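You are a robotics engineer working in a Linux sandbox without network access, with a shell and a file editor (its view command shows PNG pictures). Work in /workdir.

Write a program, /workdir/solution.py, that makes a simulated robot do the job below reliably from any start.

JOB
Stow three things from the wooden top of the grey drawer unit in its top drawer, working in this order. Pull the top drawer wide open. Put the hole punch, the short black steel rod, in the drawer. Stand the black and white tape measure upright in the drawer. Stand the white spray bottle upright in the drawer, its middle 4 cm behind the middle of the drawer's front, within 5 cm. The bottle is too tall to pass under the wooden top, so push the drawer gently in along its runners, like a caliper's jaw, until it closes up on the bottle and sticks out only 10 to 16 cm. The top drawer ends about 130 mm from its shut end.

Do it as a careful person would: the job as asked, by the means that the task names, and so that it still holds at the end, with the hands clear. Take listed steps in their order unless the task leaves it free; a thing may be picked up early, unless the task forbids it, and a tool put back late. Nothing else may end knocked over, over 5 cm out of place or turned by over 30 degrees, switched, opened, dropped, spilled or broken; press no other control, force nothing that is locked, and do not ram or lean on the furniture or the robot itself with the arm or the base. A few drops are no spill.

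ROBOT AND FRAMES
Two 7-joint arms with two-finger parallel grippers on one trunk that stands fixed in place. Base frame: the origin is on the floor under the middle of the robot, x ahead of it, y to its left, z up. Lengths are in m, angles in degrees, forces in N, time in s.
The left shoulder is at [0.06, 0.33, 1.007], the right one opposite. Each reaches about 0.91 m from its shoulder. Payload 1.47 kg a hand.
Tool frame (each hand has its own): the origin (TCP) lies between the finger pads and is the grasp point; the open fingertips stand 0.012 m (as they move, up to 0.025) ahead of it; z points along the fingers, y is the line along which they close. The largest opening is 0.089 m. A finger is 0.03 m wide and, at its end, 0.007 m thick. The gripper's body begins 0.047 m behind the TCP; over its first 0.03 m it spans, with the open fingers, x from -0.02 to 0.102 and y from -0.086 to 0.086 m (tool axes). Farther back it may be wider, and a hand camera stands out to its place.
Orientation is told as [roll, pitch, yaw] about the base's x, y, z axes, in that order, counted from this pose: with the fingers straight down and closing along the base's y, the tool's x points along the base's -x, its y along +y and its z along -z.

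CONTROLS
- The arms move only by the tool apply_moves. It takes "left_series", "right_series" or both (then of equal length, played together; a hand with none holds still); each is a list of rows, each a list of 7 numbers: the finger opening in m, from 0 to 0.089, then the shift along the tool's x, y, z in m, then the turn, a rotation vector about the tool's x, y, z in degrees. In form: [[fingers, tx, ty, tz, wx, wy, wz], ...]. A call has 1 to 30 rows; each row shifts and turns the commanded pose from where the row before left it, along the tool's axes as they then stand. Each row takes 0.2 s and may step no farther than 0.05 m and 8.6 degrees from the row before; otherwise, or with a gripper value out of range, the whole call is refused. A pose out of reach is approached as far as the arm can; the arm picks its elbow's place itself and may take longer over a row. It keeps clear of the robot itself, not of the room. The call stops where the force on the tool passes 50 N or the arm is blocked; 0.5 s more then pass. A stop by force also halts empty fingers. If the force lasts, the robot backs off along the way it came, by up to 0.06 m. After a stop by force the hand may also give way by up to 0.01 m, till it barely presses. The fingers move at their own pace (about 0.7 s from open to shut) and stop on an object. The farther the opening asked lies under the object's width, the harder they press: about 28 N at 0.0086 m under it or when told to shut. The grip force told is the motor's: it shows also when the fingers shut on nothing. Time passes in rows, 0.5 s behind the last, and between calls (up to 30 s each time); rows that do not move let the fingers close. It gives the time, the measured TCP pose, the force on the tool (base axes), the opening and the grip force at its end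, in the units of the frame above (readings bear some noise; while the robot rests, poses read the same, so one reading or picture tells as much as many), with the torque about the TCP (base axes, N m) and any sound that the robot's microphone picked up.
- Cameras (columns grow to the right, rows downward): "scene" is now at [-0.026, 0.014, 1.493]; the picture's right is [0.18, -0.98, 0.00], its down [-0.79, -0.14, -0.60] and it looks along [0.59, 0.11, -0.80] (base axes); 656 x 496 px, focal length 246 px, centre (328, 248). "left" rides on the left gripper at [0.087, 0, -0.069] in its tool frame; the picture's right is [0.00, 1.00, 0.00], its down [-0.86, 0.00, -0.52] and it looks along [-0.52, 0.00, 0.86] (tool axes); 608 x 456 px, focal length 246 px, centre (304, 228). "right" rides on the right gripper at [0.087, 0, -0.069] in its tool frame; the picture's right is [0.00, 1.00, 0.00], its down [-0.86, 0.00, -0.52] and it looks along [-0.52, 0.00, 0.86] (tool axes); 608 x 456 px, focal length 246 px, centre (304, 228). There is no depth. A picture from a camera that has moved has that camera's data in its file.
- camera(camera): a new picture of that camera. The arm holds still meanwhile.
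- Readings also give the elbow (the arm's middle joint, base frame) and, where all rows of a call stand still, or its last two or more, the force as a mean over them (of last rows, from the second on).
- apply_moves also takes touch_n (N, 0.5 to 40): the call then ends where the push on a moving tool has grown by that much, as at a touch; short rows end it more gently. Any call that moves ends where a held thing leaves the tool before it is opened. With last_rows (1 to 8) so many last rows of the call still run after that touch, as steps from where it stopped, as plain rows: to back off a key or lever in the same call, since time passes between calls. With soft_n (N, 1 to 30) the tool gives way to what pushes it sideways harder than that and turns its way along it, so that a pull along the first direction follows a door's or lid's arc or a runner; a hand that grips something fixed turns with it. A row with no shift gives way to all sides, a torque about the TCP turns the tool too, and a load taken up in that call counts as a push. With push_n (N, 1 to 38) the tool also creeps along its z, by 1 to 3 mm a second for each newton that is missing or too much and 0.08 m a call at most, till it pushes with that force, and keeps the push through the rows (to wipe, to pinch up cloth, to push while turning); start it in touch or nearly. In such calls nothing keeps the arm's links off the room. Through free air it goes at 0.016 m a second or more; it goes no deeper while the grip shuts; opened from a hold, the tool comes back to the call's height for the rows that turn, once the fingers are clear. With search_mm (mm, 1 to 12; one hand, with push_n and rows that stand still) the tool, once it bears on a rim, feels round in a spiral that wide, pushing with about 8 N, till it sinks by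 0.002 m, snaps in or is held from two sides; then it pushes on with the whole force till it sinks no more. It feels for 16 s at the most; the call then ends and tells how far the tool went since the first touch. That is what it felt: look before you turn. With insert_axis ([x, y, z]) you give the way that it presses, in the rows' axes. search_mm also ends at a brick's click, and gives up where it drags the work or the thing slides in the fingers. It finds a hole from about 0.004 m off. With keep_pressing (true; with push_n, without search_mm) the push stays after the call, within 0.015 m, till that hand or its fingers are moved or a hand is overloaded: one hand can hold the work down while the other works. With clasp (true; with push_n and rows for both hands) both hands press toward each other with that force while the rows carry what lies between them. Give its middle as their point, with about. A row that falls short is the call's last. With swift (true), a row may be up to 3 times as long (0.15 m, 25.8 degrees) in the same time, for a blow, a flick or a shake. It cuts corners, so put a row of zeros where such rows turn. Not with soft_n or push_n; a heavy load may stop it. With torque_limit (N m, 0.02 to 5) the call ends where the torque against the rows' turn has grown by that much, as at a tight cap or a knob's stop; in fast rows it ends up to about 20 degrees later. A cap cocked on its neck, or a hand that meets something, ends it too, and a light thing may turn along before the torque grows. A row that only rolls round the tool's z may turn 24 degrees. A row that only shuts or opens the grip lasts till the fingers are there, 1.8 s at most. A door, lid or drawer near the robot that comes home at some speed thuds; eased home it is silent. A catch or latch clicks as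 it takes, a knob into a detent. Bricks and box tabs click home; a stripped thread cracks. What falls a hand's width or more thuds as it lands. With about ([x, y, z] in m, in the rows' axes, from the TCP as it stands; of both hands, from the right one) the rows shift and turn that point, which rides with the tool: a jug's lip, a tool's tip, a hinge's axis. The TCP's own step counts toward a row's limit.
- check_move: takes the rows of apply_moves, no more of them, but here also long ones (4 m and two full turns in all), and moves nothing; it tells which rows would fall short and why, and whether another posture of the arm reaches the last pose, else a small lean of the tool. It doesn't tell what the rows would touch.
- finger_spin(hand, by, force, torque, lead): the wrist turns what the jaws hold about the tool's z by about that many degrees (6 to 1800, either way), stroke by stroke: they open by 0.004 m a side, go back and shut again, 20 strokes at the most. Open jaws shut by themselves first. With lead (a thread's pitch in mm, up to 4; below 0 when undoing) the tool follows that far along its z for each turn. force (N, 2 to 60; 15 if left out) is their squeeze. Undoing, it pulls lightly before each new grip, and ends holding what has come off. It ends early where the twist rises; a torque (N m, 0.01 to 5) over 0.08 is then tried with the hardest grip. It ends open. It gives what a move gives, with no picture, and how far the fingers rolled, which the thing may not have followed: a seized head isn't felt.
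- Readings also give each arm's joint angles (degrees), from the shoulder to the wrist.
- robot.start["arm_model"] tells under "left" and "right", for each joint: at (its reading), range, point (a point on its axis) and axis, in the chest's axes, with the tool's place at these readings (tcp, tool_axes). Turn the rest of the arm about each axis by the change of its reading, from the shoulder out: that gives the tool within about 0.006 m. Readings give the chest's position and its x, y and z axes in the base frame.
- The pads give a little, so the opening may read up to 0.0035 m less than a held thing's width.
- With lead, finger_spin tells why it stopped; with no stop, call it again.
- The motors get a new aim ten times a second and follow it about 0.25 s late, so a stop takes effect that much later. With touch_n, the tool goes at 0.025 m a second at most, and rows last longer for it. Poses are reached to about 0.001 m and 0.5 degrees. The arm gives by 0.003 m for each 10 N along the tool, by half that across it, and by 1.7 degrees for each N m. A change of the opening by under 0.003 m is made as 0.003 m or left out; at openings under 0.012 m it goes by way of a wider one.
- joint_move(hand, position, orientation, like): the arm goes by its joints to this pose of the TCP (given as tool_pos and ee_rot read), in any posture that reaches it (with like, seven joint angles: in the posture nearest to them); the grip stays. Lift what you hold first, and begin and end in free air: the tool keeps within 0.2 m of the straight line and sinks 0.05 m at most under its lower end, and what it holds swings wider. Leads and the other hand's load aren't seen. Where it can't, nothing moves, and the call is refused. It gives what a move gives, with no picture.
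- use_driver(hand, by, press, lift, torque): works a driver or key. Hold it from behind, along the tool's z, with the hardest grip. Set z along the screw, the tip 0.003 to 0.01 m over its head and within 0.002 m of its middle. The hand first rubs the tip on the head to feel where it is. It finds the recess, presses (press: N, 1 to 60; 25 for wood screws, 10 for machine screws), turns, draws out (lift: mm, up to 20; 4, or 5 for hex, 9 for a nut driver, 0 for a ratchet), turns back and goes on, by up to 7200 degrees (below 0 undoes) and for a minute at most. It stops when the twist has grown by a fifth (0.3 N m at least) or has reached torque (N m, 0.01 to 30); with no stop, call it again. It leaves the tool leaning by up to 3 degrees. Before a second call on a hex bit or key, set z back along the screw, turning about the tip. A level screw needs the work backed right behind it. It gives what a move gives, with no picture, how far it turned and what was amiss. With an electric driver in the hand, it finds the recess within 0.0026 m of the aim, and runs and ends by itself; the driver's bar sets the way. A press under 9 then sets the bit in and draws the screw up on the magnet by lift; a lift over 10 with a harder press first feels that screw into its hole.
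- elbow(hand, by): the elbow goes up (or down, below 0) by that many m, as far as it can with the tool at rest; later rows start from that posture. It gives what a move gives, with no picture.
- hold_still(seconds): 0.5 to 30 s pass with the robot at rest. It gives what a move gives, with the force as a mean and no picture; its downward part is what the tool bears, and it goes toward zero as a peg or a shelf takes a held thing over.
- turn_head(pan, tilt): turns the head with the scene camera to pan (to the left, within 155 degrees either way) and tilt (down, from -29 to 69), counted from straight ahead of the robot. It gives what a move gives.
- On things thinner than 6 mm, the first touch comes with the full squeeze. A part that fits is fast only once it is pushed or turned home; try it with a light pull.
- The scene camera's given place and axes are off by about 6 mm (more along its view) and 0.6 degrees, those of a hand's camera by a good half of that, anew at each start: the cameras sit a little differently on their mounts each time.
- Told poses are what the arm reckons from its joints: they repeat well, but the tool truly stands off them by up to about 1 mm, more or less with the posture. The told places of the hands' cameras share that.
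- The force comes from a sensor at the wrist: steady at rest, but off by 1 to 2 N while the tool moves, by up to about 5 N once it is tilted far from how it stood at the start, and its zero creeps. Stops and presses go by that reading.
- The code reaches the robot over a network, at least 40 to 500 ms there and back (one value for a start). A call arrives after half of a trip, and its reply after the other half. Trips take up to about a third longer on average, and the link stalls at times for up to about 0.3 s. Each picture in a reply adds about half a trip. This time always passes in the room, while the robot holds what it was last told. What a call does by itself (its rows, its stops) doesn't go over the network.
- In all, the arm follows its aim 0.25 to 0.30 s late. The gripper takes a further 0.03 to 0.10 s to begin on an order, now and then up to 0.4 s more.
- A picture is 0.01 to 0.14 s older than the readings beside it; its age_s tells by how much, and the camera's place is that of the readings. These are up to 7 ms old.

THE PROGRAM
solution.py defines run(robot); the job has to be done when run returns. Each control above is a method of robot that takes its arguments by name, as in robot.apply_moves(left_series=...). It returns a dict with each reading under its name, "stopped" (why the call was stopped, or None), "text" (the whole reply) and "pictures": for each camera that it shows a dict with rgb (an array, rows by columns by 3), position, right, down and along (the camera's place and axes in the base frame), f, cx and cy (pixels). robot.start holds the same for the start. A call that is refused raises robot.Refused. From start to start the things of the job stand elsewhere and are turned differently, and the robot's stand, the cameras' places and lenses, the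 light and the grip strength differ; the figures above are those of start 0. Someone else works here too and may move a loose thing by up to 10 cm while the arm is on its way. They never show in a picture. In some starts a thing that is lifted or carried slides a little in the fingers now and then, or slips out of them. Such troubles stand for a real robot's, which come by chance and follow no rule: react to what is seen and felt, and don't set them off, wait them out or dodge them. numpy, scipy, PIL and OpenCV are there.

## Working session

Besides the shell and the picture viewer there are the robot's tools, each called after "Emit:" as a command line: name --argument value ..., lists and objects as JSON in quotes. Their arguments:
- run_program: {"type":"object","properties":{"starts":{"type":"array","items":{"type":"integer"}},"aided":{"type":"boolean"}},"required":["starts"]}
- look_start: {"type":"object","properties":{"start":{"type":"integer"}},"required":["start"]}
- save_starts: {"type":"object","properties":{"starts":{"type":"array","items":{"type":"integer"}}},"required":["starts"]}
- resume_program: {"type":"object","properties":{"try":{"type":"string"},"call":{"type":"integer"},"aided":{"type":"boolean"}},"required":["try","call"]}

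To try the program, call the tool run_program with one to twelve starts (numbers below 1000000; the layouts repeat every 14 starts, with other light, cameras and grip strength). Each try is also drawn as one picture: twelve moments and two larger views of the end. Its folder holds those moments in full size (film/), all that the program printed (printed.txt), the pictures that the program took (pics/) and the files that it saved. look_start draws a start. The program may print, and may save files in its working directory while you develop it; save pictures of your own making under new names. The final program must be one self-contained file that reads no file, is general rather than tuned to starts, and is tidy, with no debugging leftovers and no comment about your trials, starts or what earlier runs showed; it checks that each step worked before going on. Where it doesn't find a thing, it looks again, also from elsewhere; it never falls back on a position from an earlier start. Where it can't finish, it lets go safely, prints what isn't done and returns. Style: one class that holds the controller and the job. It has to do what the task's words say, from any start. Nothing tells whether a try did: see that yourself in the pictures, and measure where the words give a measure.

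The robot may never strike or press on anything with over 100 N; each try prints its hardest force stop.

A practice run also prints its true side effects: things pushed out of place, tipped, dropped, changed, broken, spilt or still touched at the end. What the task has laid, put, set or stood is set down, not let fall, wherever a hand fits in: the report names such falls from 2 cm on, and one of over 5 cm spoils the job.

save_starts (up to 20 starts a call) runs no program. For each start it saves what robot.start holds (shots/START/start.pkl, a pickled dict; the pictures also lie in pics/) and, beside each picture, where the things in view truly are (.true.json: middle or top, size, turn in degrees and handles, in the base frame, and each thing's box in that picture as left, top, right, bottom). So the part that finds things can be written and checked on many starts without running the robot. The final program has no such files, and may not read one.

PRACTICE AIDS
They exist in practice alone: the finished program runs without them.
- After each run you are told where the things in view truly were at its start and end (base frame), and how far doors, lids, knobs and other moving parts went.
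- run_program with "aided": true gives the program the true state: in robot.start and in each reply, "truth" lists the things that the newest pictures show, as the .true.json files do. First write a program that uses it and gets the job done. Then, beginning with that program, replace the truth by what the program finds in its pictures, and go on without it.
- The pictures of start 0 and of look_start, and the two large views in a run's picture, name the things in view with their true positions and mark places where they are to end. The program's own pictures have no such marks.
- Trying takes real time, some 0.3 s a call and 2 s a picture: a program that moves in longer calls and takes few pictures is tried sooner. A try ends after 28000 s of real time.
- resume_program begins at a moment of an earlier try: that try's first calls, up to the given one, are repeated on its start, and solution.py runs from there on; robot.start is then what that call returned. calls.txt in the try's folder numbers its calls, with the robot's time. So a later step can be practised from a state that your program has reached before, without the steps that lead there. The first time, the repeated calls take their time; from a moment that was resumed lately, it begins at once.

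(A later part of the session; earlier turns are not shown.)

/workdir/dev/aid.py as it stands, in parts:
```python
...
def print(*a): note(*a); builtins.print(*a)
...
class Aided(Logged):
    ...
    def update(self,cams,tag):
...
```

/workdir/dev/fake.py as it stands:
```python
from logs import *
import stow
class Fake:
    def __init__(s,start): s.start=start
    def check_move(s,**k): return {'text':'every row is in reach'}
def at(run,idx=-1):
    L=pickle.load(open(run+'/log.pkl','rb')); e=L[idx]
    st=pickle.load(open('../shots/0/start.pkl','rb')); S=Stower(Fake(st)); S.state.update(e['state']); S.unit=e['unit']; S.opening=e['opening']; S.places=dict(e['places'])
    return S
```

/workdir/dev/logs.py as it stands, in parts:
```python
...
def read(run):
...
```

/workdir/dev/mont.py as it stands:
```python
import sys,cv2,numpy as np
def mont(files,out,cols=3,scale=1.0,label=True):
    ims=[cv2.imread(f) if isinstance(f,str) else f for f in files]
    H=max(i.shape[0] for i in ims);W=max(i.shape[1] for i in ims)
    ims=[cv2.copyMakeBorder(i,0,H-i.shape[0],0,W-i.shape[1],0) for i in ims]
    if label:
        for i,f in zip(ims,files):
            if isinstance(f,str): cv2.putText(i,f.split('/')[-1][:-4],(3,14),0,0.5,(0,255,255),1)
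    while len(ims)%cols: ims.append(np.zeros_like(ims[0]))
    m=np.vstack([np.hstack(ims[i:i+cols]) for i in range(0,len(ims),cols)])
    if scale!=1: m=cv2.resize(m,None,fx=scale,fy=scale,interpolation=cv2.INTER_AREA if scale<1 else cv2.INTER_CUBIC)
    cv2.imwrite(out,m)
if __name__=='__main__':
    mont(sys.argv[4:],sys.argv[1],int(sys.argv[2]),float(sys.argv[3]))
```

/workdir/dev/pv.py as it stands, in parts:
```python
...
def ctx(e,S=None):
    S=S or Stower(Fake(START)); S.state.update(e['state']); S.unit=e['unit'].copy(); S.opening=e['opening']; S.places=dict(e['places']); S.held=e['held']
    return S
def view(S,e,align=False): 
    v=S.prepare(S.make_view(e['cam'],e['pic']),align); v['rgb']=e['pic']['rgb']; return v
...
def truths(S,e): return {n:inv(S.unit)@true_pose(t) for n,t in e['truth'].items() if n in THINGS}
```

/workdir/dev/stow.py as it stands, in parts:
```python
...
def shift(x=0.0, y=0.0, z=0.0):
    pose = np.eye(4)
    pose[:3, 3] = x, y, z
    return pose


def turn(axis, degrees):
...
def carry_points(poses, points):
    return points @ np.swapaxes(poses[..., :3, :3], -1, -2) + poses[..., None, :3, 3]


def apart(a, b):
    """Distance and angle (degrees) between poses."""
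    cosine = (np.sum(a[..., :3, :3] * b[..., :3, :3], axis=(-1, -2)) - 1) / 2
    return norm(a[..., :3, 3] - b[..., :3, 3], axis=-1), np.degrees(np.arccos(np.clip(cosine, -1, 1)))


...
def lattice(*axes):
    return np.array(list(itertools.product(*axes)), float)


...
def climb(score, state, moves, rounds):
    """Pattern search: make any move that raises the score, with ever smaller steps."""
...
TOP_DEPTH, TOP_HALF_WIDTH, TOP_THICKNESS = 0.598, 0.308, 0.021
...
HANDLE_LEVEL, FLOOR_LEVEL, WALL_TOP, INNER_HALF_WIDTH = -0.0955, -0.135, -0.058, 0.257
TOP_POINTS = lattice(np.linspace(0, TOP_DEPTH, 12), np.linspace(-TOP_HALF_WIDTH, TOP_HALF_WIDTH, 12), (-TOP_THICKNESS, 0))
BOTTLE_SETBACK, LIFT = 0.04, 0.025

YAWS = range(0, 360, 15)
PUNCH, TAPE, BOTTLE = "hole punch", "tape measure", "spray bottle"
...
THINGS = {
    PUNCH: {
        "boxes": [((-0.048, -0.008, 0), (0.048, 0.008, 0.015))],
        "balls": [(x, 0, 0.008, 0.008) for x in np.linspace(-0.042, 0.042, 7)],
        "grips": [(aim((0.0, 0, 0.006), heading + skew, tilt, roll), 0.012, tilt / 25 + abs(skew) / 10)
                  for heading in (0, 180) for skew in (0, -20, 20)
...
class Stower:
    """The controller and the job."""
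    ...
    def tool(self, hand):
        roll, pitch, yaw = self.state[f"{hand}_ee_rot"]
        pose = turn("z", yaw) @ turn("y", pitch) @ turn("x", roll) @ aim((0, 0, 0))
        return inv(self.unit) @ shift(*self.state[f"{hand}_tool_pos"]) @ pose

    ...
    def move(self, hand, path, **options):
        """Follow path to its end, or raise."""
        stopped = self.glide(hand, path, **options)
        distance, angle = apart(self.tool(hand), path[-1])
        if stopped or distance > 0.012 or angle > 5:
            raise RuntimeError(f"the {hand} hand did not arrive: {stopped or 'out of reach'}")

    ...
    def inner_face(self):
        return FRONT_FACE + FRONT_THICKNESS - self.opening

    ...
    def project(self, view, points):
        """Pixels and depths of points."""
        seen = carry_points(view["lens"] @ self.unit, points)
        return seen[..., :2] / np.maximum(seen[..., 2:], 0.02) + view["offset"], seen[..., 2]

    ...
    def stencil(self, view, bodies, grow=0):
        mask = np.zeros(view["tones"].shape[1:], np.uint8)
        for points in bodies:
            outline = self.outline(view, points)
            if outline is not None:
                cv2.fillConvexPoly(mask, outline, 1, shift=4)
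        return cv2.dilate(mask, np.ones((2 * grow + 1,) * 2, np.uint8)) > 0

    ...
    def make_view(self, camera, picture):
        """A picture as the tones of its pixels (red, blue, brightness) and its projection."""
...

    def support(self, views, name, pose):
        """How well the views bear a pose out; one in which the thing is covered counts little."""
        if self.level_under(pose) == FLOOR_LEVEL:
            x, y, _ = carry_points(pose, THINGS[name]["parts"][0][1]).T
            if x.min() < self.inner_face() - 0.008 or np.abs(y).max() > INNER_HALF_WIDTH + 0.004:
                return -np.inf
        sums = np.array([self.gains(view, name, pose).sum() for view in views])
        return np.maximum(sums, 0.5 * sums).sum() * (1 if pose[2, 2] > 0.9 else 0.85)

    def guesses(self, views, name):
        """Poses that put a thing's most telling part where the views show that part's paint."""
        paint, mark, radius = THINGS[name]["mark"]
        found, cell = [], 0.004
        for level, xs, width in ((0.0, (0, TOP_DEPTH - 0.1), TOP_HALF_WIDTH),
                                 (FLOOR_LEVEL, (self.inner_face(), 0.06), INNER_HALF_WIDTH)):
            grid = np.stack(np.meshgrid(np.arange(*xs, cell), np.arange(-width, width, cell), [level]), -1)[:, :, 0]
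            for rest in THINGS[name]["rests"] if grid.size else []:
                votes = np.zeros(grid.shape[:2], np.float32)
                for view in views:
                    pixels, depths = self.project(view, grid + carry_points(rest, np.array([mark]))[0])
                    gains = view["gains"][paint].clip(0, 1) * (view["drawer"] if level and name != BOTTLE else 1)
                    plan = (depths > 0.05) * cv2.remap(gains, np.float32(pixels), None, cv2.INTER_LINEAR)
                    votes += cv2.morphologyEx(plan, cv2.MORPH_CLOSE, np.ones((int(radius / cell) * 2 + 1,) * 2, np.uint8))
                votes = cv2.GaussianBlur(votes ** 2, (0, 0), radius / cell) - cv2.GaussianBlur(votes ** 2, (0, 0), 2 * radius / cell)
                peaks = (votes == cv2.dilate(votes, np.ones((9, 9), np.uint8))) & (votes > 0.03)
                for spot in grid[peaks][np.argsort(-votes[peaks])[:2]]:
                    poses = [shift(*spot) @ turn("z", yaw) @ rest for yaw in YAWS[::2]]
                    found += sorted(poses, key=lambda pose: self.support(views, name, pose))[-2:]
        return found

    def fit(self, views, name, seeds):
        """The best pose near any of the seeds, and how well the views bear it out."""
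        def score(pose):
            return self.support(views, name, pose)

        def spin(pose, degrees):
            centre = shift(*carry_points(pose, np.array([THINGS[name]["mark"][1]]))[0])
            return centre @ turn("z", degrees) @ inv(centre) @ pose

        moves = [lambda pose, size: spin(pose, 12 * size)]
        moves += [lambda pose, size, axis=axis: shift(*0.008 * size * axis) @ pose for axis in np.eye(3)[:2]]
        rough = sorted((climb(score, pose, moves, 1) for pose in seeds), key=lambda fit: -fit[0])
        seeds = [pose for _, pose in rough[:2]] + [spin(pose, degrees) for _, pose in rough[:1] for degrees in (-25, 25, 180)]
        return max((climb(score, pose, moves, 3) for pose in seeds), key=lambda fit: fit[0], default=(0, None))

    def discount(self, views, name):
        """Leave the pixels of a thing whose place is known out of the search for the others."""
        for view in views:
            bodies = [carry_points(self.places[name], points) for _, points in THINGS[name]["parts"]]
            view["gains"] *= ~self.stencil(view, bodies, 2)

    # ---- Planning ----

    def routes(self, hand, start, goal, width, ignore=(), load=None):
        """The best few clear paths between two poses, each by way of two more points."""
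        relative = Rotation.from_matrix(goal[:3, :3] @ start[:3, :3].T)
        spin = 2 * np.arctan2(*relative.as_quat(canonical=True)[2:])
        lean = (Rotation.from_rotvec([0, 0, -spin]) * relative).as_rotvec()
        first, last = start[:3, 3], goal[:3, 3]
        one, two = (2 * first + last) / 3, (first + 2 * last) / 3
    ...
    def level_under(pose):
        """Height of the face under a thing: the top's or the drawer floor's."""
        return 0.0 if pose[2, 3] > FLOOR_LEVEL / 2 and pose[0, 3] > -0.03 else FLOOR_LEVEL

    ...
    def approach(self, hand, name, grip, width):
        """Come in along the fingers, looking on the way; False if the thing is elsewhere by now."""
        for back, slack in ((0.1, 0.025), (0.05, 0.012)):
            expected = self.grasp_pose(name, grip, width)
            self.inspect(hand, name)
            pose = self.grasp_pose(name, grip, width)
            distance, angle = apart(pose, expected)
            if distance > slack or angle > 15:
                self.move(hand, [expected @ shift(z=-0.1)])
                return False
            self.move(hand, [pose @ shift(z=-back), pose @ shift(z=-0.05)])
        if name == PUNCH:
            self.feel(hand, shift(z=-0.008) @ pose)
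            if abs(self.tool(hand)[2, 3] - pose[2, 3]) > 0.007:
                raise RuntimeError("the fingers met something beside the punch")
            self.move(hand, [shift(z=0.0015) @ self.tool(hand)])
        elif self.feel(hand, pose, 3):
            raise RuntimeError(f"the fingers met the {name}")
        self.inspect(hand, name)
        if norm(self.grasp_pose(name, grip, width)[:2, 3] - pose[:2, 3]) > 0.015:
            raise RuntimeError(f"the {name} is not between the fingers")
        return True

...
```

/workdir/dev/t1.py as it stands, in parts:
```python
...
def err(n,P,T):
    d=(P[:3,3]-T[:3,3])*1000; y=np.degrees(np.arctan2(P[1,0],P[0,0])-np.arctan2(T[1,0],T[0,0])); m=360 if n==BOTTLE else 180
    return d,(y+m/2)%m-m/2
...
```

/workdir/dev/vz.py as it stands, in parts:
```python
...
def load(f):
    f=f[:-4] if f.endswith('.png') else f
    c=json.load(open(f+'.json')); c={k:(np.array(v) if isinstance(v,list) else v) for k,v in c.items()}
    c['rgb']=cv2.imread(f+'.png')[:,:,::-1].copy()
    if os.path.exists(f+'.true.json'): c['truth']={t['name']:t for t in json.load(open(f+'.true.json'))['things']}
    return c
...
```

```bash
cd /workdir/dev; cat > d3.py <<'E'
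from t1 import *
for spec in sys.argv[2:]:
    run,k=spec.split(':'); k=int(k); n={'t':TAPE,'p':PUNCH,'b':BOTTLE}[sys.argv[1]]
    L=read('../runs/'+run); S=None; views=[]; T={}
    for e in L[k:k+3]: S=ctx(e,S); T.update(truths(S,e)); views.append(view(S,e,True))
    S.places=dict(T)
    for o in (BOTTLE,TAPE):
        if o==n: break
        S.discount(views,o)
    print(spec,T[n][:3,3].round(3),np.degrees(np.arctan2(T[n][1,0],T[n][0,0])).round())
    for P in S.guesses(views,n): print('   ',P[:3,3].round(3),P[2,2].round(),np.degrees(np.arctan2(P[1,0],P[0,0])).round(),round(float(S.support(views,n,P)),1))
E
python3 d3.py t 010_start2:47 010_start2:62; python3 d3.py p 010_start8:19
```

```text
010_start2:47 [-0.092  0.13  -0.135] -164.0
    [ 0.284 -0.308  0.   ] 1.0 0.0 -31.1
    [ 0.284 -0.308  0.   ] 1.0 180.0 -30.9
    [ 0.056 -0.308  0.   ] 1.0 30.0 -28.5
    [ 0.056 -0.308  0.   ] 1.0 -150.0 -27.7
    [ 0.292 -0.342  0.016] 0.0 180.0 -24.1
    [ 0.275 -0.337  0.016] 0.0 150.0 -23.7
    [-0.029 -0.325  0.016] 0.0 120.0 -19.2
    [-0.017 -0.337  0.016] 0.0 150.0 -18.9
    [ 0.263 -0.325  0.016] 0.0 -60.0 -24.2
    [ 0.275 -0.337  0.016] 0.0 -30.0 -23.0
    [-0.017 -0.337  0.016] 0.0 -30.0 -18.8
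    [-0.029 -0.325  0.016] 0.0 -60.0 -18.4
    [-0.111  0.127 -0.135] 1.0 -90.0 -0.9
    [-0.111  0.127 -0.135] 1.0 90.0 -0.4
    [ 0.057 -0.225 -0.135] 1.0 30.0 11.5
    [ 0.057 -0.225 -0.135] 1.0 0.0 13.2
    [-0.078  0.11  -0.119] 0.0 -120.0 -8.3
    [-0.074  0.127 -0.119] 0.0 -90.0 -7.2
    [-0.25  -0.24  -0.119] 0.0 -60.0 -inf
    [-0.262 -0.228 -0.119] 0.0 -30.0 -inf
    [-0.09   0.156 -0.119] 0.0 150.0 -10.3
    [-0.074  0.127 -0.119] 0.0 90.0 -7.9
    [-0.308 -0.274 -0.119] 0.0 -60.0 -inf
    [-0.296 -0.286 -0.119] 0.0 -30.0 -inf
010_start2:62 [-0.092  0.13  -0.135] -164.0
    [ 0.276 -0.308  0.   ] 1.0 -150.0 -31.6
    [ 0.276 -0.308  0.   ] 1.0 180.0 -31.5
    [ 0.072 -0.308  0.   ] 1.0 30.0 -25.4
    [ 0.072 -0.308  0.   ] 1.0 -150.0 -24.8
    [ 0.279 -0.337  0.016] 0.0 150.0 -24.6
    [ 0.296 -0.342  0.016] 0.0 180.0 -24.0
    [ 0.048 -0.342  0.016] 0.0 180.0 -20.6
    [ 0.031 -0.337  0.016] 0.0 150.0 -20.0
    [ 0.296 -0.342  0.016] 0.0 0.0 -24.4
    [ 0.279 -0.337  0.016] 0.0 -30.0 -23.8
    [ 0.019 -0.325  0.016] 0.0 -60.0 -20.7
    [ 0.031 -0.337  0.016] 0.0 -30.0 -19.8
    [-0.111  0.127 -0.135] 1.0 -90.0 3.2
    [-0.111  0.127 -0.135] 1.0 90.0 4.2
    [-0.335 -0.257 -0.135] 1.0 -60.0 -inf
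    [-0.335 -0.257 -0.135] 1.0 -30.0 -inf
    [-0.082  0.11  -0.119] 0.0 -120.0 -11.7
    [-0.078  0.127 -0.119] 0.0 -90.0 -11.6
    [-0.25  -0.24  -0.119] 0.0 -60.0 -inf
    [-0.262 -0.228 -0.119] 0.0 -30.0 -inf
    [-0.094  0.156 -0.119] 0.0 150.0 -13.0
    [-0.078  0.127 -0.119] 0.0 90.0 -12.2
    [-0.308 -0.274 -0.119] 0.0 -60.0 -inf
    [-0.296 -0.286 -0.119] 0.0 -30.0 -inf
010_start8:19 [-0.089 -0.13  -0.134] 133.0
    [0.464 0.112 0.   ] 1.0 90.0 8.8
    [0.464 0.112 0.   ] 1.0 -90.0 9.0
    [ 0.476 -0.024  0.   ] 1.0 -90.0 14.4
    [ 0.476 -0.024  0.   ] 1.0 90.0 14.6
    [-0.116 -0.105 -0.135] 1.0 -60.0 7.2
    [-0.116 -0.105 -0.135] 1.0 -30.0 8.0
    [-0.072  0.151 -0.135] 1.0 -60.0 0.9
    [-0.072  0.151 -0.135] 1.0 150.0 0.9
```

```bash
cd /workdir/dev; python3 - <<'E'
s=open('stow.py').read()
def rep(a,b):
    global s
    assert s.count(a)==1,(s.count(a),a)
    s=s.replace(a,b)
def between(a,b,new):
    global s
    i=s.index(a); j=s.index(b,i); s=s[:i]+new+s[j:]
between("    def support","    def fit",'''    def support(self, views, name, pose):
        """How well the views bear a pose out; one in which the thing is covered counts little."""
        x, y, _ = carry_points(pose, THINGS[name]["parts"][0][1]).T
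        if self.level_under(pose) == FLOOR_LEVEL:
            fits = x.min() > self.inner_face() - 0.008 and np.abs(y).max() < INNER_HALF_WIDTH + 0.004
        else:
            fits = x.mean() < FREE_DEPTH and abs(y.mean()) < TOP_HALF_WIDTH
        sums = np.array([self.gains(view, name, pose).sum() for view in views if fits])
        return np.maximum(sums, 0.5 * sums).sum() if fits else -np.inf

    def hints(self, views, name, rest, level):
        """Spots on a face, with their votes, over which the views agree on a thing's most telling paint."""
        (paint, mark, radius), cell = THINGS[name]["mark"], 0.004
        xs, width = ((self.inner_face() - cell, 0.07), INNER_HALF_WIDTH) if level else ((0, FREE_DEPTH), TOP_HALF_WIDTH)
        grid = np.stack(np.meshgrid(np.arange(*xs, cell), np.arange(-width, width, cell), [level]), -1)[:, :, 0]
        votes = np.zeros(grid.shape[:2], np.float32)
        for view in views:
            pixels, depths = self.project(view, grid + carry_points(rest, np.array([mark]))[0])
            gains = view["gains"][paint].clip(0, 1) * (view["drawer"] if level and name != BOTTLE else 1)
            plan = (depths > 0.05) * cv2.remap(gains, np.float32(pixels), None, cv2.INTER_LINEAR)
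            votes += cv2.morphologyEx(plan, cv2.MORPH_CLOSE, np.ones((int(radius / cell) * 2 + 1,) * 2, np.uint8))
        votes = np.subtract(*(cv2.GaussianBlur(votes ** 2, (0, 0), size * radius / cell) for size in (1, 2)))
        peaks = (votes == cv2.dilate(votes, np.ones((9, 9), np.uint8))) & (votes > 0.03)
        return list(zip(votes[peaks], grid[peaks]))

    def poses_round(self, views, name, pose, yaws):
        """The two best of a coarse set of poses round this one."""
        poses = [shift(x, y) @ self.spun(name, pose, yaw) for x, y in 0.013 * lattice((-1, 0, 1), (-1, 0, 1)) for yaw in yaws]
        return sorted(poses, key=lambda pose: self.support(views, name, pose))[-2:]

    def guesses(self, views, name):
        found = []
        for rest in THINGS[name]["rests"]:
            hints = self.hints(views, name, rest, 0.0) + self.hints(views, name, rest, FLOOR_LEVEL)
            for _, spot in sorted(hints, key=lambda hint: hint[0])[-3:]:
                found += self.poses_round(views, name, shift(*spot) @ rest, YAWS[::2])
        return sorted(found, key=lambda pose: self.support(views, name, pose))[-6:]

    @staticmethod
    def spun(name, pose, degrees):
        centre = shift(*carry_points(pose, np.array([THINGS[name]["mark"][1]]))[0])
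        return centre @ turn("z", degrees) @ inv(centre) @ pose

''')
between("        def spin(pose, degrees)","        moves = [lambda pose, size: spin","")
rep("lambda pose, size: spin(pose, 12 * size)","lambda pose, size: self.spun(name, pose, 12 * size)")
rep("[spin(pose, degrees) for","[self.spun(name, pose, degrees) for")
rep("BOTTLE_SETBACK, LIFT = 0.04, 0.025","FREE_DEPTH, BOTTLE_SETBACK, LIFT = 0.4, 0.04, 0.025")
open('stow.py','w').write(s)
E
export OMP_NUM_THREADS=1 OPENBLAS_NUM_THREADS=1; time python3 t2.py '010_*' '009_start[14567]' 2>&1 | cut -c1-200 > /tmp/o1; grep -c . /tmp/o1; grep BAD /tmp/o1; python3 - <<'E'
import re,numpy as np
R={}
for l in open('/tmp/o1'):
    for m in re.finditer(r'(spr|tap|hol)([td]) +(-?\d+) *(-?\d+) *(-?\d+)° *([\d.]+)/ *([\d.]+) f *(-?[\d.]+|-inf)',l): R.setdefault(m[1]+m[2],[]).append([float(x) for x in m.groups()[2:]])
for k,v in R.items(): v=np.array(v); print(k,len(v),'maxerr',np.abs(v[:,:3]).max(0),'score min',v[:,3].min(),'false max',v[:,5].max())
E
```

```text
57
010_start3 28 | sprd    0  -2   2°  88.9/ 88.9 f-34.3 (-17  23t)     | tapd   -3   6  18°  54.2/ 57.6 f 31.7 (  4 -25d) BAD | hold   -1   3   2°  24.8/ 24.8 f 13.8 (-28 -21d)    
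010_start8 19 | sprt    1  -3  -4° 498.8/507.2 f-34.6 (-18 -22d)     | tapd   -1   3   1°  44.8/ 45.7 f 24.9 (  4 -24d)     | hold  -12  11   1°  26.0/ 27.5 f  3.5 (-20 -24d) BAD
sprt 44 maxerr [4. 7. 6.] score min 324.7 false max -15.3
tapt 33 maxerr [4. 6. 6.] score min 55.9 false max 44.4
holt 13 maxerr [2. 8. 2.] score min 16.2 false max 11.5
hold 44 maxerr [12. 11.  4.] score min 18.5 false max 13.8
tapd 24 maxerr [ 5.  6. 18.] score min 42.7 false max 37.8
sprd 13 maxerr [ 8. 11.  4.] score min 87.1 false max -27.9
real	2m55.271s
user	5m21.808s
sys	0m1.053s
```

```bash
cd /workdir/dev; python3 - <<'E'
s=open('stow.py').read()
def rep(a,b):
    global s
    assert s.count(a)==1,(s.count(a),a)
    s=s.replace(a,b)
def between(a,b,new):
    global s
    i=s.index(a); j=s.index(b,i); s=s[:i]+new+s[j:]
rep('''            fits = x.min() > self.inner_face() - 0.008 and np.abs(y).max() < INNER_HALF_WIDTH + 0.004
''','''            fits = (x.min() > self.inner_face() - 0.008 and np.abs(y).max() < INNER_HALF_WIDTH + 0.004
                    and (x.mean() < 0 or name == PUNCH))
''')
between("    def discount","    # ---- Planning",'''    def without_others(self, view, name):
        """The view with the pixels of the other things left out."""
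        bodies = [carry_points(pose, points) for other, pose in self.places.items() if other != name
                  for _, points in THINGS[other]["parts"]]
        return {**view, "gains": view["gains"] * ~self.stencil(view, bodies, 2)}

''')
open('stow.py','w').write(s)
E
cat > t3.py <<'E'
from t1 import *
from multiprocessing import Pool
def job(run):
    L=read(run); S=None; out=[]; rng=np.random.default_rng(1)
    for e in L:
        S=ctx(e,S)
        if e['tag']=='SURVEY':
            if e['n']<3: view(S,e)
            continue
        T=truths(S,e); tl=S.tool(e['cam'])
        if e['tag']=='INSPECT' and T:
            n=min(T,key=lambda n:norm(carry_points(T[n],np.array([THINGS[n]['mark'][1]]))[0]-tl[:3,3]))
            dist=norm(carry_points(T[n],np.array([THINGS[n]['mark'][1]]))[0]-tl[:3,3])
            S.places.update(T); V=[S.without_others(view(S,e),n)]
            r=[]
            for mag,ang in((0.008,10),(0.02,25),(0.05,40)):
                a=rng.uniform(0,6.3); Q=shift(mag*np.cos(a),mag*np.sin(a))@S.spun(n,T[n],ang*rng.choice([-1,1]))
                b,P=S.fit(V,n,[Q]+S.poses_round(V,n,Q,(-30,-15,0,15,30))); d,y=err(n,P,T[n]); g=S.gains(V[0],n,P)
                r.append([norm(d),abs(y),b,b/(np.abs(g).sum()+1)])
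            out.append((run[8:],e['n'],n,'d' if T[n][2,3]<-0.05 else 't',dist,r))
    return out
if __name__=='__main__':
    cv2.setNumThreads(1); R=sum(Pool(2).map(job,sorted(glob.glob('../runs/010_*')+glob.glob('../runs/009_start[14567]'))),[])
    pickle.dump(R,open('/tmp/r.pkl','wb'))
    for n in THINGS:
      for lv in 'td':
        A=np.array([r[5] for r in R if r[2]==n and r[3]==lv]).reshape(-1,3,4); I=[r for r in R if r[2]==n and r[3]==lv]
        if not len(A): continue
        ok=(A[...,0]<13)&(A[...,1]<13)
        print(n,lv,len(A),'ok',ok.sum(0),'good: score min',np.sort(A[ok][:,2])[:4].round(1),'q min',np.sort(A[ok][:,3])[:4].round(2),'err',np.median(A[ok][:,:2],0).round(1),A[ok][:,:2].max(0).round(1))
        for i,j in zip(*np.where(~ok)):
            if j<2 or A[i,j,3]>0.6: print('     bad',I[i][:2],'dist %.2f'%I[i][4],j,A[i,j].round(2))
E
export OMP_NUM_THREADS=1 OPENBLAS_NUM_THREADS=1; time python3 t3.py 2>&1 | cut -c1-200
```

```text
multiprocessing.pool.RemoteTraceback: 
"""
Traceback (most recent call last):
  File "/workdir/dev/t3.py", line 10, in job
    T=truths(S,e); tl=S.tool(e['cam'])
                      ~~~~~~^^^^^^^^^^
  File "/workdir/dev/stow.py", line 212, in tool
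    roll, pitch, yaw = self.state[f"{hand}_ee_rot"]
                       ~~~~~~~~~~^^^^^^^^^^^^^^^^^^
KeyError: 'scene_ee_rot'
"""

The above exception was the direct cause of the following exception:

Traceback (most recent call last):
  File "/workdir/dev/t3.py", line 23, in <module>
    cv2.setNumThreads(1); R=sum(Pool(2).map(job,sorted(glob.glob('../runs/010_*')+glob.glob('../runs/009_start[14567]'))),[])
                                ~~~~~~~~~~~^^^^^^^^^^^^^^^^^^^^^^^^^^^^^^^^^^^^^^^^^^^^^^^^^^^^^^^^^^^^^^^^^^^^^^^^^^^^^^
KeyError: 'scene_ee_rot'
real	0m34.084s
user	1m0.429s
sys	0m0.938s
```

```bash
cd /workdir/dev; sed -i "s/        T=truths(S,e); tl=S.tool(e\['cam'\])/        if e['cam']=='scene': continue\n        T=truths(S,e); tl=S.tool(e['cam'])/" t3.py; export OMP_NUM_THREADS=1 OPENBLAS_NUM_THREADS=1; time python3 t3.py 2>&1 | cut -c1-200
```

```text
hole punch t 34 ok [33 30  7] good: score min [7.4 7.5 7.7 7.8] q min [0.63 0.68 0.78 0.79] err [4.5 2.5] [11.7  4. ]
     bad ('009_start6', 7) dist 0.08 2 [26.89  0.    4.58  0.61]
     bad ('010_start10', 8) dist 0.02 1 [20.38 71.5   3.71  0.49]
     bad ('010_start11', 8) dist 0.02 1 [23.41 67.    3.46  0.48]
     bad ('010_start2', 7) dist 0.07 1 [13.3   3.5   8.78  0.88]
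     bad ('010_start2', 7) dist 0.07 2 [13.05  3.5   8.83  0.89]
     bad ('010_start2', 8) dist 0.02 0 [13.93  5.5   7.1   0.76]
     bad ('010_start2', 8) dist 0.02 1 [13.87  4.    7.08  0.76]
hole punch d 16 ok [16 16  5] good: score min [8.4 8.5 8.5 8.5] q min [0.78 0.79 0.83 0.84] err [3.9 2. ] [9.1 4.5]
     bad ('010_start2', 22) dist 0.02 2 [13.69  1.    8.41  0.8 ]
tape measure t 30 ok [28 27 27] good: score min [30.4 30.4 30.5 30.7] q min [0.82 0.82 0.83 0.83] err [3.4 1. ] [ 7.3 12.5]
     bad ('010_start13', 15) dist 0.05 1 [ 6.64 14.   37.82  0.89]
     bad ('010_start13', 15) dist 0.05 2 [ 5.5  13.5  38.78  0.93]
     bad ('010_start13', 16) dist 0.00 0 [ 7.97 18.5  39.34  0.93]
     bad ('010_start13', 16) dist 0.00 1 [ 9.22 16.   39.11  0.9 ]
     bad ('010_start13', 16) dist 0.00 2 [10.19 22.   38.55  0.93]
     bad ('010_start8', 16) dist 0.00 0 [ 2.05 21.5  53.59  0.9 ]
     bad ('010_start8', 16) dist 0.00 1 [ 2.56 22.5  53.52  0.89]
     bad ('010_start8', 16) dist 0.00 2 [ 2.34 21.5  53.65  0.9 ]
spray bottle t 28 ok [24 23 21] good: score min [118.5 119.4 119.5 129. ] q min [0.58 0.58 0.58 0.66] err [4.4 1. ] [ 9.3 12.5]
     bad ('009_start5', 28) dist 0.14 2 [ 10.   161.   102.67   0.68]
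     bad ('009_start5', 29) dist 0.09 2 [ 16.26  24.   173.22   0.69]
     bad ('010_start12', 23) dist 0.08 1 [ 46.7    6.   151.88   0.72]
     bad ('010_start12', 23) dist 0.08 2 [ 46.17   6.5  151.73   0.71]
     bad ('010_start2', 50) dist 0.10 0 [ 19.4   20.5  196.19   0.88]
     bad ('010_start2', 50) dist 0.10 1 [ 25.42  33.5  197.9    0.87]
     bad ('010_start2', 51) dist 0.05 2 [ 12.66  24.   188.39   0.85]
     bad ('010_start2', 52) dist 0.03 2 [123.06 147.5  186.51   0.96]
     bad ('010_start8', 22) dist 0.10 0 [ 23.92  33.   247.77   0.9 ]
     bad ('010_start8', 22) dist 0.10 1 [ 33.58  37.5  252.22   0.9 ]
     bad ('010_start8', 23) dist 0.05 0 [ 18.14  26.   223.35   0.88]
     bad ('010_start8', 23) dist 0.05 1 [ 16.13  25.   223.72   0.88]
     bad ('010_start8', 23) dist 0.05 2 [ 16.01  24.5  223.72   0.88]
     bad ('010_start8', 24) dist 0.03 0 [  9.26  21.5  181.89   0.83]
     bad ('010_start8', 24) dist 0.03 1 [  9.15  21.   181.87   0.83]
     bad ('010_start8', 24) dist 0.03 2 [  9.63  22.   181.78   0.82]
spray bottle d 6 ok [6 6 1] good: score min [49.9 50.1 50.1 50.1] q min [0.79 0.8  0.8  0.8 ] err [5.3 3.5] [11.8  7.5]
     bad ('010_start2', 60) dist 0.03 2 [ 7.02 97.5  81.29  0.7 ]
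     bad ('010_start2', 65) dist 0.13 2 [27.78 35.5  41.89  0.63]
     bad ('010_start2', 66) dist 0.08 2 [32.   33.   73.55  0.72]
real	0m43.972s
user	1m22.589s
sys	0m1.068s
```

```bash
cd /workdir/dev; python3 - <<'E'
s=open('stow.py').read()
def rep(a,b):
    global s
    assert s.count(a)==1,(s.count(a),a)
    s=s.replace(a,b)
def between(a,b,new):
    global s
    i=s.index(a); j=s.index(b,i); s=s[:i]+new+s[j:]
between("    def fit","    def without_others",'''    def nudges(self, name):
        """Small moves of a thing on the face that it rests on."""
        return ([lambda pose, size: self.spun(name, pose, 12 * size)]
                + [lambda pose, size, axis=axis: shift(*0.008 * size * axis) @ pose for axis in np.eye(3)[:2]])

    def search(self, views, name):
        """The pose that the views bear out best anywhere on the top or in the drawer, and its score."""
        def score(pose):
            return self.support(views, name, pose)

        rough = sorted((climb(score, pose, self.nudges(name), 1) for pose in self.guesses(views, name)), key=lambda fit: -fit[0])
        seeds = [pose for _, pose in rough[:2]] + [self.spun(name, pose, yaw) for _, pose in rough[:1] for yaw in (-25, 25, 180)]
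        return max((climb(score, pose, self.nudges(name), 3) for pose in seeds), key=lambda fit: fit[0], default=(0, None))

    def refine(self, views, name, expected, moves, slack=0.03):
        """The pose near the expected one that the views bear out best, and its score."""
        def score(pose):
            distance, angle = apart(shift(z=THINGS[name]["mark"][1][2] / 2) @ pose, shift(z=THINGS[name]["mark"][1][2] / 2) @ expected)
            support = self.support(views, name, pose)
            return min(support, support * np.exp(-(distance / slack) ** 2 - (angle / 30) ** 2))

        return climb(score, expected, moves, 3)

    def agreement(self, view, name, pose):
        """The share by which the pixels that speak for a pose outweigh those against it."""
        gains = self.gains(view, name, pose)
        return gains.sum() / (np.abs(gains).sum() + 1)

''')
rep('''apart(shift(z=THINGS[name]["mark"][1][2] / 2) @ pose, shift(z=THINGS[name]["mark"][1][2] / 2) @ expected)''','apart(pose, expected)')
open('stow.py','w').write(s)
s=open('t3.py').read()
s=s.replace("((0.008,10),(0.02,25),(0.05,40))","((0.005,4),(0.01,8),(0.025,0),(0.04,15),(0.07,30))").replace("b,P=S.fit(V,n,[Q]+S.poses_round(V,n,Q,(-30,-15,0,15,30)))","b,P=S.refine(V,n,Q,S.nudges(n))").replace("b/(np.abs(g).sum()+1)]","S.agreement(V[0],n,P),apart(P,Q)[0]*1000,apart(P,Q)[1]]")
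s=s[:s.index("        A=np.array")]+'''        A=np.array([r[5] for r in R if r[2]==n and r[3]==lv]).reshape(-1,5,6); I=[r for r in R if r[2]==n and r[3]==lv]
        if not len(A): continue
        G=A[:,:2].reshape(-1,6)
        print(n,lv,len(A),'good: score min',np.sort(G[:,2])[:4].round(1),'q min',np.sort(G[:,3])[:4].round(2),'err',np.median(G[:,:2],0).round(1),G[:,:2].max(0).round(1),'moved max',G[:,4:].max(0).round(1))
        for i,j in zip(*np.where((A[...,3]>0.5)&(A[...,4]<17)&(A[...,0]>14))): print('     bad',I[i][:2],'dist %.2f'%I[i][4],j,A[i,j].round(2))
'''
open('t3.py','w').write(s)
E
export OMP_NUM_THREADS=1 OPENBLAS_NUM_THREADS=1; time python3 t3.py 2>&1 | cut -c1-200
```

```text
hole punch t 34 good: score min [0.4 0.5 1.1 1.3] q min [0.12 0.17 0.17 0.22] err [3.9 2.5] [19.5 38. ] moved max [15.6 30. ]
     bad ('010_start11', 8) dist 0.02 2 [14.56  1.5   5.5   0.54 10.44  1.5 ]
     bad ('010_start12', 8) dist 0.02 3 [27.    1.5   3.6   0.63 13.04 13.5 ]
     bad ('010_start12', 8) dist 0.02 4 [76.71 52.5   1.08  0.56 13.6  22.5 ]
     bad ('010_start13', 8) dist 0.02 2 [15.99  3.    7.68  0.74 11.31  3.  ]
     bad ('010_start2', 8) dist 0.02 2 [16.49  4.5   5.6   0.69  8.54  4.5 ]
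     bad ('010_start3', 8) dist 0.02 2 [16.22  1.5   7.16  0.81 12.81  1.5 ]
     bad ('010_start3', 8) dist 0.02 3 [31.09  0.    3.65  0.51  9.49 15.  ]
     bad ('010_start8', 8) dist 0.02 2 [14.09  0.    7.08  0.84 13.45  0.  ]
     bad ('010_start8', 8) dist 0.02 3 [31.09  3.    4.55  0.53  9.49 12.  ]
     bad ('010_start9', 8) dist 0.02 3 [37.09  0.    3.5   0.57  3.61 15.  ]
hole punch d 16 good: score min [0.8 7.2 7.4 7.5] q min [0.12 0.74 0.75 0.77] err [3.7 2. ] [11.3 17. ] moved max [12.5  9. ]
     bad ('009_start7', 25) dist 0.07 2 [22.61  1.5   4.95  0.57  8.94  1.5 ]
     bad ('010_start2', 13) dist 0.12 3 [32.41  4.5   4.41  0.59  9.22 10.5 ]
     bad ('010_start2', 14) dist 0.07 2 [16.78  1.5   6.26  0.7   8.25  1.5 ]
     bad ('010_start2', 20) dist 0.12 2 [17.8   1.5   6.94  0.71  7.21  1.5 ]
     bad ('010_start2', 20) dist 0.12 3 [34.57  1.5   4.37  0.62  6.   13.5 ]
     bad ('010_start2', 22) dist 0.02 2 [16.52  1.5   5.96  0.78  9.06  1.5 ]
     bad ('010_start2', 27) dist 0.12 2 [16.23  3.    6.44  0.71 10.82  3.  ]
     bad ('010_start2', 34) dist 0.12 2 [17.02  1.5   6.86  0.7   8.25  1.5 ]
     bad ('010_start2', 35) dist 0.07 2 [14.87  1.5   6.14  0.79 14.42  1.5 ]
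     bad ('010_start2', 36) dist 0.02 2 [21.11  3.    6.86  0.66  4.47  3.  ]
tape measure t 30 good: score min [24.7 26.2 27.  27.2] q min [0.81 0.81 0.82 0.83] err [3.3 3.5] [ 7.9 14. ] moved max [14.2  6. ]
spray bottle t 28 good: score min [ 53.8 107.1 115.4 117.7] q min [0.43 0.56 0.58 0.63] err [4. 2.] [11.   9.5] moved max [14.2  9. ]
     bad ('009_start4', 37) dist 0.14 2 [ 14.13   1.5  180.27   0.87  11.18   1.5 ]
     bad ('009_start5', 28) dist 0.14 2 [ 16.23   3.   147.65   0.81  12.73   3.  ]
     bad ('009_start5', 29) dist 0.09 3 [ 26.75  19.5  122.57   0.55  13.42   4.5 ]
     bad ('010_start12', 22) dist 0.13 2 [ 14.2    1.5  107.35   0.65  14.32   1.5 ]
     bad ('010_start12', 22) dist 0.13 3 [ 39.03  12.   124.28   0.69  11.18   3.  ]
     bad ('010_start12', 22) dist 0.13 4 [ 67.08  27.   100.47   0.55  12.04   3.  ]
     bad ('010_start12', 23) dist 0.08 2 [ 21.52   1.5  105.54   0.66  15.13   1.5 ]
     bad ('010_start12', 24) dist 0.03 2 [ 18.76   0.   130.51   0.53   6.32   0.  ]
     bad ('010_start2', 50) dist 0.10 2 [ 18.61   0.   154.     0.87  10.77   0.  ]
     bad ('010_start2', 50) dist 0.10 3 [ 37.03  16.5  183.2    0.86   4.12   1.5 ]
     bad ('010_start2', 51) dist 0.05 4 [ 67.77  31.5  106.54   0.63  10.     1.5 ]
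     bad ('010_start2', 52) dist 0.03 4 [68.95 30.   86.89  0.66  2.83  0.  ]
     bad ('010_start3', 22) dist 0.14 4 [ 63.25  22.5  134.3    0.62   7.21   7.5 ]
     bad ('010_start3', 23) dist 0.08 2 [ 20.61   3.   293.68   0.91   9.     3.  ]
     bad ('010_start3', 23) dist 0.08 3 [ 35.29  15.   238.65   0.73   8.     0.  ]
     bad ('010_start3', 24) dist 0.03 2 [ 20.61   3.   356.27   0.86   5.66   3.  ]
     bad ('010_start8', 22) dist 0.10 2 [ 15.78   0.   127.37   0.68  11.18   0.  ]
     bad ('010_start8', 22) dist 0.10 3 [25.02 13.5  96.92  0.71 16.97  1.5 ]
     bad ('010_start8', 22) dist 0.10 4 [63.88 27.   97.17  0.77 16.28  3.  ]
     bad ('010_start8', 23) dist 0.05 2 [ 22.82   3.   189.69   0.85   2.24   3.  ]
     bad ('010_start8', 23) dist 0.05 3 [ 37.32   9.   149.44   0.78   3.16   6.  ]
     bad ('010_start8', 24) dist 0.03 2 [ 15.69   0.   129.04   0.8   10.82   0.  ]
     bad ('010_start9', 24) dist 0.03 2 [ 15.73   0.   139.58   0.84  13.     0.  ]
spray bottle d 6 good: score min [40.5 46.8 47.4 48.6] q min [0.78 0.78 0.78 0.8 ] err [5. 4.] [10.3  8. ] moved max [11.2 12. ]
real	0m18.555s
user	0m32.537s
sys	0m0.831s
```

```bash
cd /workdir/dev; python3 - <<'E'
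s=open('stow.py').read()
def rep(a,b):
    global s
    assert s.count(a)==1,(s.count(a),a)
    s=s.replace(a,b)
rep("        return climb(score, expected, moves, 3)","""        starts = [move(expected, size) for move in moves for size in (-1.5, -0.75, 0, 0.75, 1.5)]
        return max((climb(score, pose, moves, 3) for pose in sorted(starts, key=score)[-2:]), key=lambda fit: fit[0])""")
open('stow.py','w').write(s)
s=open('t3.py').read()
s=s.replace("            r=[]\n","            r=[]; w,W=S.search(V,n)\n").replace("apart(P,Q)[1]]","apart(P,Q)[1],b/max(w,0.1),norm(err(n,W,T[n])[0]) if W is not None else -1]").replace("(-1,5,6)","(-1,5,8)").replace("(-1,6)","(-1,8)").replace("G[:,4:].max(0).round(1))","G[:,4:6].max(0).round(1),'ratio min',np.sort(G[:,6])[:8].round(2))")
s=s.replace("(A[...,0]>14)","(A[...,0]>20)&(A[...,6]>0.6)")
open('t3.py','w').write(s)
E
export OMP_NUM_THREADS=1 OPENBLAS_NUM_THREADS=1; time python3 t3.py 2>&1 | cut -c1-240
```

```text
hole punch t 34 good: score min [4.7 5.6 5.8 5.8] q min [0.62 0.63 0.67 0.68] err [3.9 2.5] [10.8  5. ] moved max [13.6 10.5] ratio min [0.39 0.39 0.4  0.45 0.45 0.47 0.55 0.56]
hole punch d 16 good: score min [6.7 7.2 7.4 7.5] q min [0.74 0.78 0.78 0.79] err [3.9 1.5] [6.6 5. ] moved max [12.1  9. ] ratio min [0.78 0.82 0.83 0.84 0.85 0.85 0.86 0.87]
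     bad ('010_start2', 36) dist 0.02 2 [21.11  3.    6.86  0.66  4.47  3.    0.8   2.06]
tape measure t 30 good: score min [24.7 26.2 27.  27.2] q min [0.81 0.81 0.82 0.83] err [3.3 3.5] [ 7.9 14. ] moved max [14.2  6. ] ratio min [0.73 0.74 0.75 0.81 0.81 0.82 0.83 0.85]
spray bottle t 28 good: score min [107.1 115.4 117.7 119. ] q min [0.56 0.58 0.63 0.63] err [4.  2.2] [11.   9.5] moved max [15.7  7.5] ratio min [0.35 0.41 0.52 0.54 0.6  0.61 0.62 0.68]
     bad ('010_start12', 22) dist 0.13 3 [ 39.03  12.   124.28   0.69  11.18   3.     0.67 167.98]
     bad ('010_start12', 23) dist 0.08 2 [ 21.52   1.5  105.54   0.66  15.13   1.5    0.88 479.21]
     bad ('010_start2', 50) dist 0.10 3 [ 37.03  16.5  183.2    0.86   4.12   1.5    0.76 234.05]
     bad ('010_start3', 23) dist 0.08 2 [ 20.61   3.   293.68   0.91   9.     3.     0.85   8.79]
     bad ('010_start3', 23) dist 0.08 3 [ 35.29  15.   238.65   0.73   8.     0.     0.69   8.79]
     bad ('010_start3', 24) dist 0.03 2 [ 20.61   3.   356.27   0.86   5.66   3.     0.86   0.5 ]
spray bottle d 6 good: score min [41.2 46.6 47.4 48.6] q min [0.77 0.78 0.78 0.78] err [5.3 3.8] [10.3  8. ] moved max [14.1  6. ] ratio min [0.86 0.97 0.98 0.98 1.11 1.2  1.27 1.29]
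real	0m58.086s
user	1m46.484s
sys	0m0.926s
```

Emit:
save_starts --starts '[100,101,102,103,104,105,106,107,108,109,110,111,112,113,114,115,116,117,118,119]'

```text
shots/100: start.pkl, pics/000_scene.true.json, pics/000_right.true.json, pics/000_left.true.json
shots/101: start.pkl, pics/000_scene.true.json, pics/000_right.true.json, pics/000_left.true.json
shots/102: start.pkl, pics/000_scene.true.json, pics/000_right.true.json, pics/000_left.true.json
shots/103: start.pkl, pics/000_scene.true.json, pics/000_right.true.json, pics/000_left.true.json
shots/104: start.pkl, pics/000_scene.true.json, pics/000_right.true.json, pics/000_left.true.json
shots/105: start.pkl, pics/000_scene.true.json, pics/000_right.true.json, pics/000_left.true.json
shots/106: start.pkl, pics/000_scene.true.json, pics/000_right.true.json, pics/000_left.true.json
shots/107: start.pkl, pics/000_scene.true.json, pics/000_right.true.json, pics/000_left.true.json
shots/108: start.pkl, pics/000_scene.true.json, pics/000_right.true.json, pics/000_left.true.json
shots/109: start.pkl, pics/000_scene.true.json, pics/000_right.true.json, pics/000_left.true.json
shots/110: start.pkl, pics/000_scene.true.json, pics/000_right.true.json, pics/000_left.true.json
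shots/111: start.pkl, pics/000_scene.true.json, pics/000_right.true.json, pics/000_left.true.json
shots/112: start.pkl, pics/000_scene.true.json, pics/000_right.true.json, pics/000_left.true.json
shots/113: start.pkl, pics/000_scene.true.json, pics/000_right.true.json, pics/000_left.true.json
shots/114: start.pkl, pics/000_scene.true.json, pics/000_right.true.json, pics/000_left.true.json
shots/115: start.pkl, pics/000_scene.true.json, pics/000_right.true.json, pics/000_left.true.json
shots/116: start.pkl, pics/000_scene.true.json, pics/000_right.true.json, pics/000_left.true.json
shots/117: start.pkl, pics/000_scene.true.json, pics/000_right.true.json, pics/000_left.true.json
shots/118: start.pkl, pics/000_scene.true.json, pics/000_right.true.json, pics/000_left.true.json
shots/119: start.pkl, pics/000_scene.true.json, pics/000_right.true.json, pics/000_left.true.json
```

Emit:
save_starts --starts '[120,121,122,123,124,125,126,127,128,129,130,131,132,133,134,135,136,137,138,139]'

```text
shots/120: start.pkl, pics/000_scene.true.json, pics/000_right.true.json, pics/000_left.true.json
shots/121: start.pkl, pics/000_scene.true.json, pics/000_right.true.json, pics/000_left.true.json
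shots/122: start.pkl, pics/000_scene.true.json, pics/000_right.true.json, pics/000_left.true.json
shots/123: start.pkl, pics/000_scene.true.json, pics/000_right.true.json, pics/000_left.true.json
shots/124: start.pkl, pics/000_scene.true.json, pics/000_right.true.json, pics/000_left.true.json
shots/125: start.pkl, pics/000_scene.true.json, pics/000_right.true.json, pics/000_left.true.json
shots/126: start.pkl, pics/000_scene.true.json, pics/000_right.true.json, pics/000_left.true.json
shots/127: start.pkl, pics/000_scene.true.json, pics/000_right.true.json, pics/000_left.true.json
shots/128: start.pkl, pics/000_scene.true.json, pics/000_right.true.json, pics/000_left.true.json
shots/129: start.pkl, pics/000_scene.true.json, pics/000_right.true.json, pics/000_left.true.json
shots/130: start.pkl, pics/000_scene.true.json, pics/000_right.true.json, pics/000_left.true.json
shots/131: start.pkl, pics/000_scene.true.json, pics/000_right.true.json, pics/000_left.true.json
shots/132: start.pkl, pics/000_scene.true.json, pics/000_right.true.json, pics/000_left.true.json
shots/133: start.pkl, pics/000_scene.true.json, pics/000_right.true.json, pics/000_left.true.json
shots/134: start.pkl, pics/000_scene.true.json, pics/000_right.true.json, pics/000_left.true.json
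shots/135: start.pkl, pics/000_scene.true.json, pics/000_right.true.json, pics/000_left.true.json
shots/136: start.pkl, pics/000_scene.true.json, pics/000_right.true.json, pics/000_left.true.json
shots/137: start.pkl, pics/000_scene.true.json, pics/000_right.true.json, pics/000_left.true.json
shots/138: start.pkl, pics/000_scene.true.json, pics/000_right.true.json, pics/000_left.true.json
shots/139: start.pkl, pics/000_scene.true.json, pics/000_right.true.json, pics/000_left.true.json
```

```bash
cd /workdir/dev; cat > sh.py <<'E'
from pv import *
import json,os
def shot(k):
    st=pickle.load(open(f'../shots/{k}/start.pkl','rb')); T={}
    for c in('scene','left','right'):
        d=json.load(open(f'../shots/{k}/pics/000_{c}.true.json'))
        for t in (d if isinstance(d,list) else d.get('things',d)): T[t['name']]=t
    h=T['top drawer']['handles'][0]
    return st,T,shift(h[0]-0.0044,h[1],0.895)
KS=sorted(int(k) for k in os.listdir('../shots'))
if __name__=='__main__':
    R=[]
    for k in KS:
        st,T,U=shot(k); S=Stower(Fake(st)); S.unit=U
        for c,p in st['pictures'].items():
            v=S.make_view(c,p); m=S.stencil(v,[TOP_POINTS])&~v['hidden']; r,b,l=v['tones']; w=m&(r-b>0.3)
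            R.append([k,np.median(r[w]),np.median(b[w]),np.median((r-b)[w]),*np.percentile(r[w],[5,95]),np.median(l[w]),w.sum()/m.sum()])
    R=np.array(R); np.set_printoptions(suppress=True,precision=3)
    print(np.percentile(R,[0,2,10,50,90,98,100],axis=0))
    print(R[np.argsort(R[:,1])[[0,1,2,-3,-2,-1]]])
    for k in (0,14*8,14*9,1,113,127): st,T,U=shot(k); print(k,U[:3,3],[(T[n]['centre'],T[n]['yaw']) for n in THINGS if n in T],st['head pan, tilt'],st['left_tool_pos'],round(st['pictures']['left']['f']))
E
python3 sh.py
```

```text
[[  0.      0.115  -0.47    0.452   0.094   0.14    4.764   0.575]
 [  1.      0.165  -0.452   0.478   0.141   0.197   4.846   0.772]
 [  5.      0.182  -0.419   0.53    0.157   0.218   4.924   0.82 ]
 [112.5     0.222  -0.382   0.603   0.19    0.259   5.053   0.889]
 [134.      0.266  -0.333   0.685   0.224   0.306   5.154   0.973]
 [138.      0.309  -0.317   0.735   0.275   0.351   5.24    0.988]
 [139.      0.33   -0.282   0.8     0.292   0.368   5.287   0.995]]
[[135.      0.115  -0.336   0.452   0.094   0.14    5.025   0.833]
 [  3.      0.146  -0.313   0.46    0.127   0.184   5.053   0.964]
 [118.      0.162  -0.327   0.491   0.141   0.196   5.23    0.867]
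 [123.      0.319  -0.442   0.761   0.292   0.35    5.131   0.992]
 [120.      0.329  -0.45    0.78    0.283   0.368   5.147   0.959]
 [  0.      0.33   -0.47    0.8     0.291   0.364   5.115   0.995]]
0 [ 0.54  -0.05   0.895] [([0.648, -0.053, 0.901], 180.0), ([0.794, -0.032, 0.928], 16.0), ([0.674, 0.178, 1.03], 98.0)] [10.4, 53.4] [0.3528, 0.1713, 1.2157] 246
112 [ 0.54  -0.05   0.895] [([0.648, -0.053, 0.901], 180.0), ([0.794, -0.031, 0.928], 16.0), ([0.674, 0.179, 1.03], 98.0)] [-0.2, 52.5] [0.3102, 0.0827, 1.2598] 246
126 [ 0.54  -0.05   0.895] [([0.648, -0.053, 0.901], 180.0), ([0.794, -0.032, 0.928], 16.0), ([0.674, 0.178, 1.03], 98.0)] [3.8, 51.4] [0.3775, 0.1024, 1.2166] 246
1 [ 0.49  -0.05   0.895] [([0.598, -0.053, 0.901], 180.0), ([0.806, -0.082, 0.928], -74.0), ([0.656, 0.121, 1.03], -46.0)] [-11.0, 56.1] [0.3706, 0.1252, 1.2182] 246
113 [ 0.49  -0.05   0.895] [([0.598, -0.053, 0.901], 180.0), ([0.806, -0.082, 0.928], -74.0), ([0.656, 0.121, 1.03], -46.0)] [9.4, 51.6] [0.3731, 0.1208, 1.2075] 246
127 [ 0.49  -0.05   0.895] [([0.598, -0.053, 0.901], 180.0), ([0.806, -0.082, 0.928], -74.0), ([0.656, 0.121, 1.03], -46.0)] [-5.4, 50.9] [0.3696, 0.1312, 1.1819] 246
```

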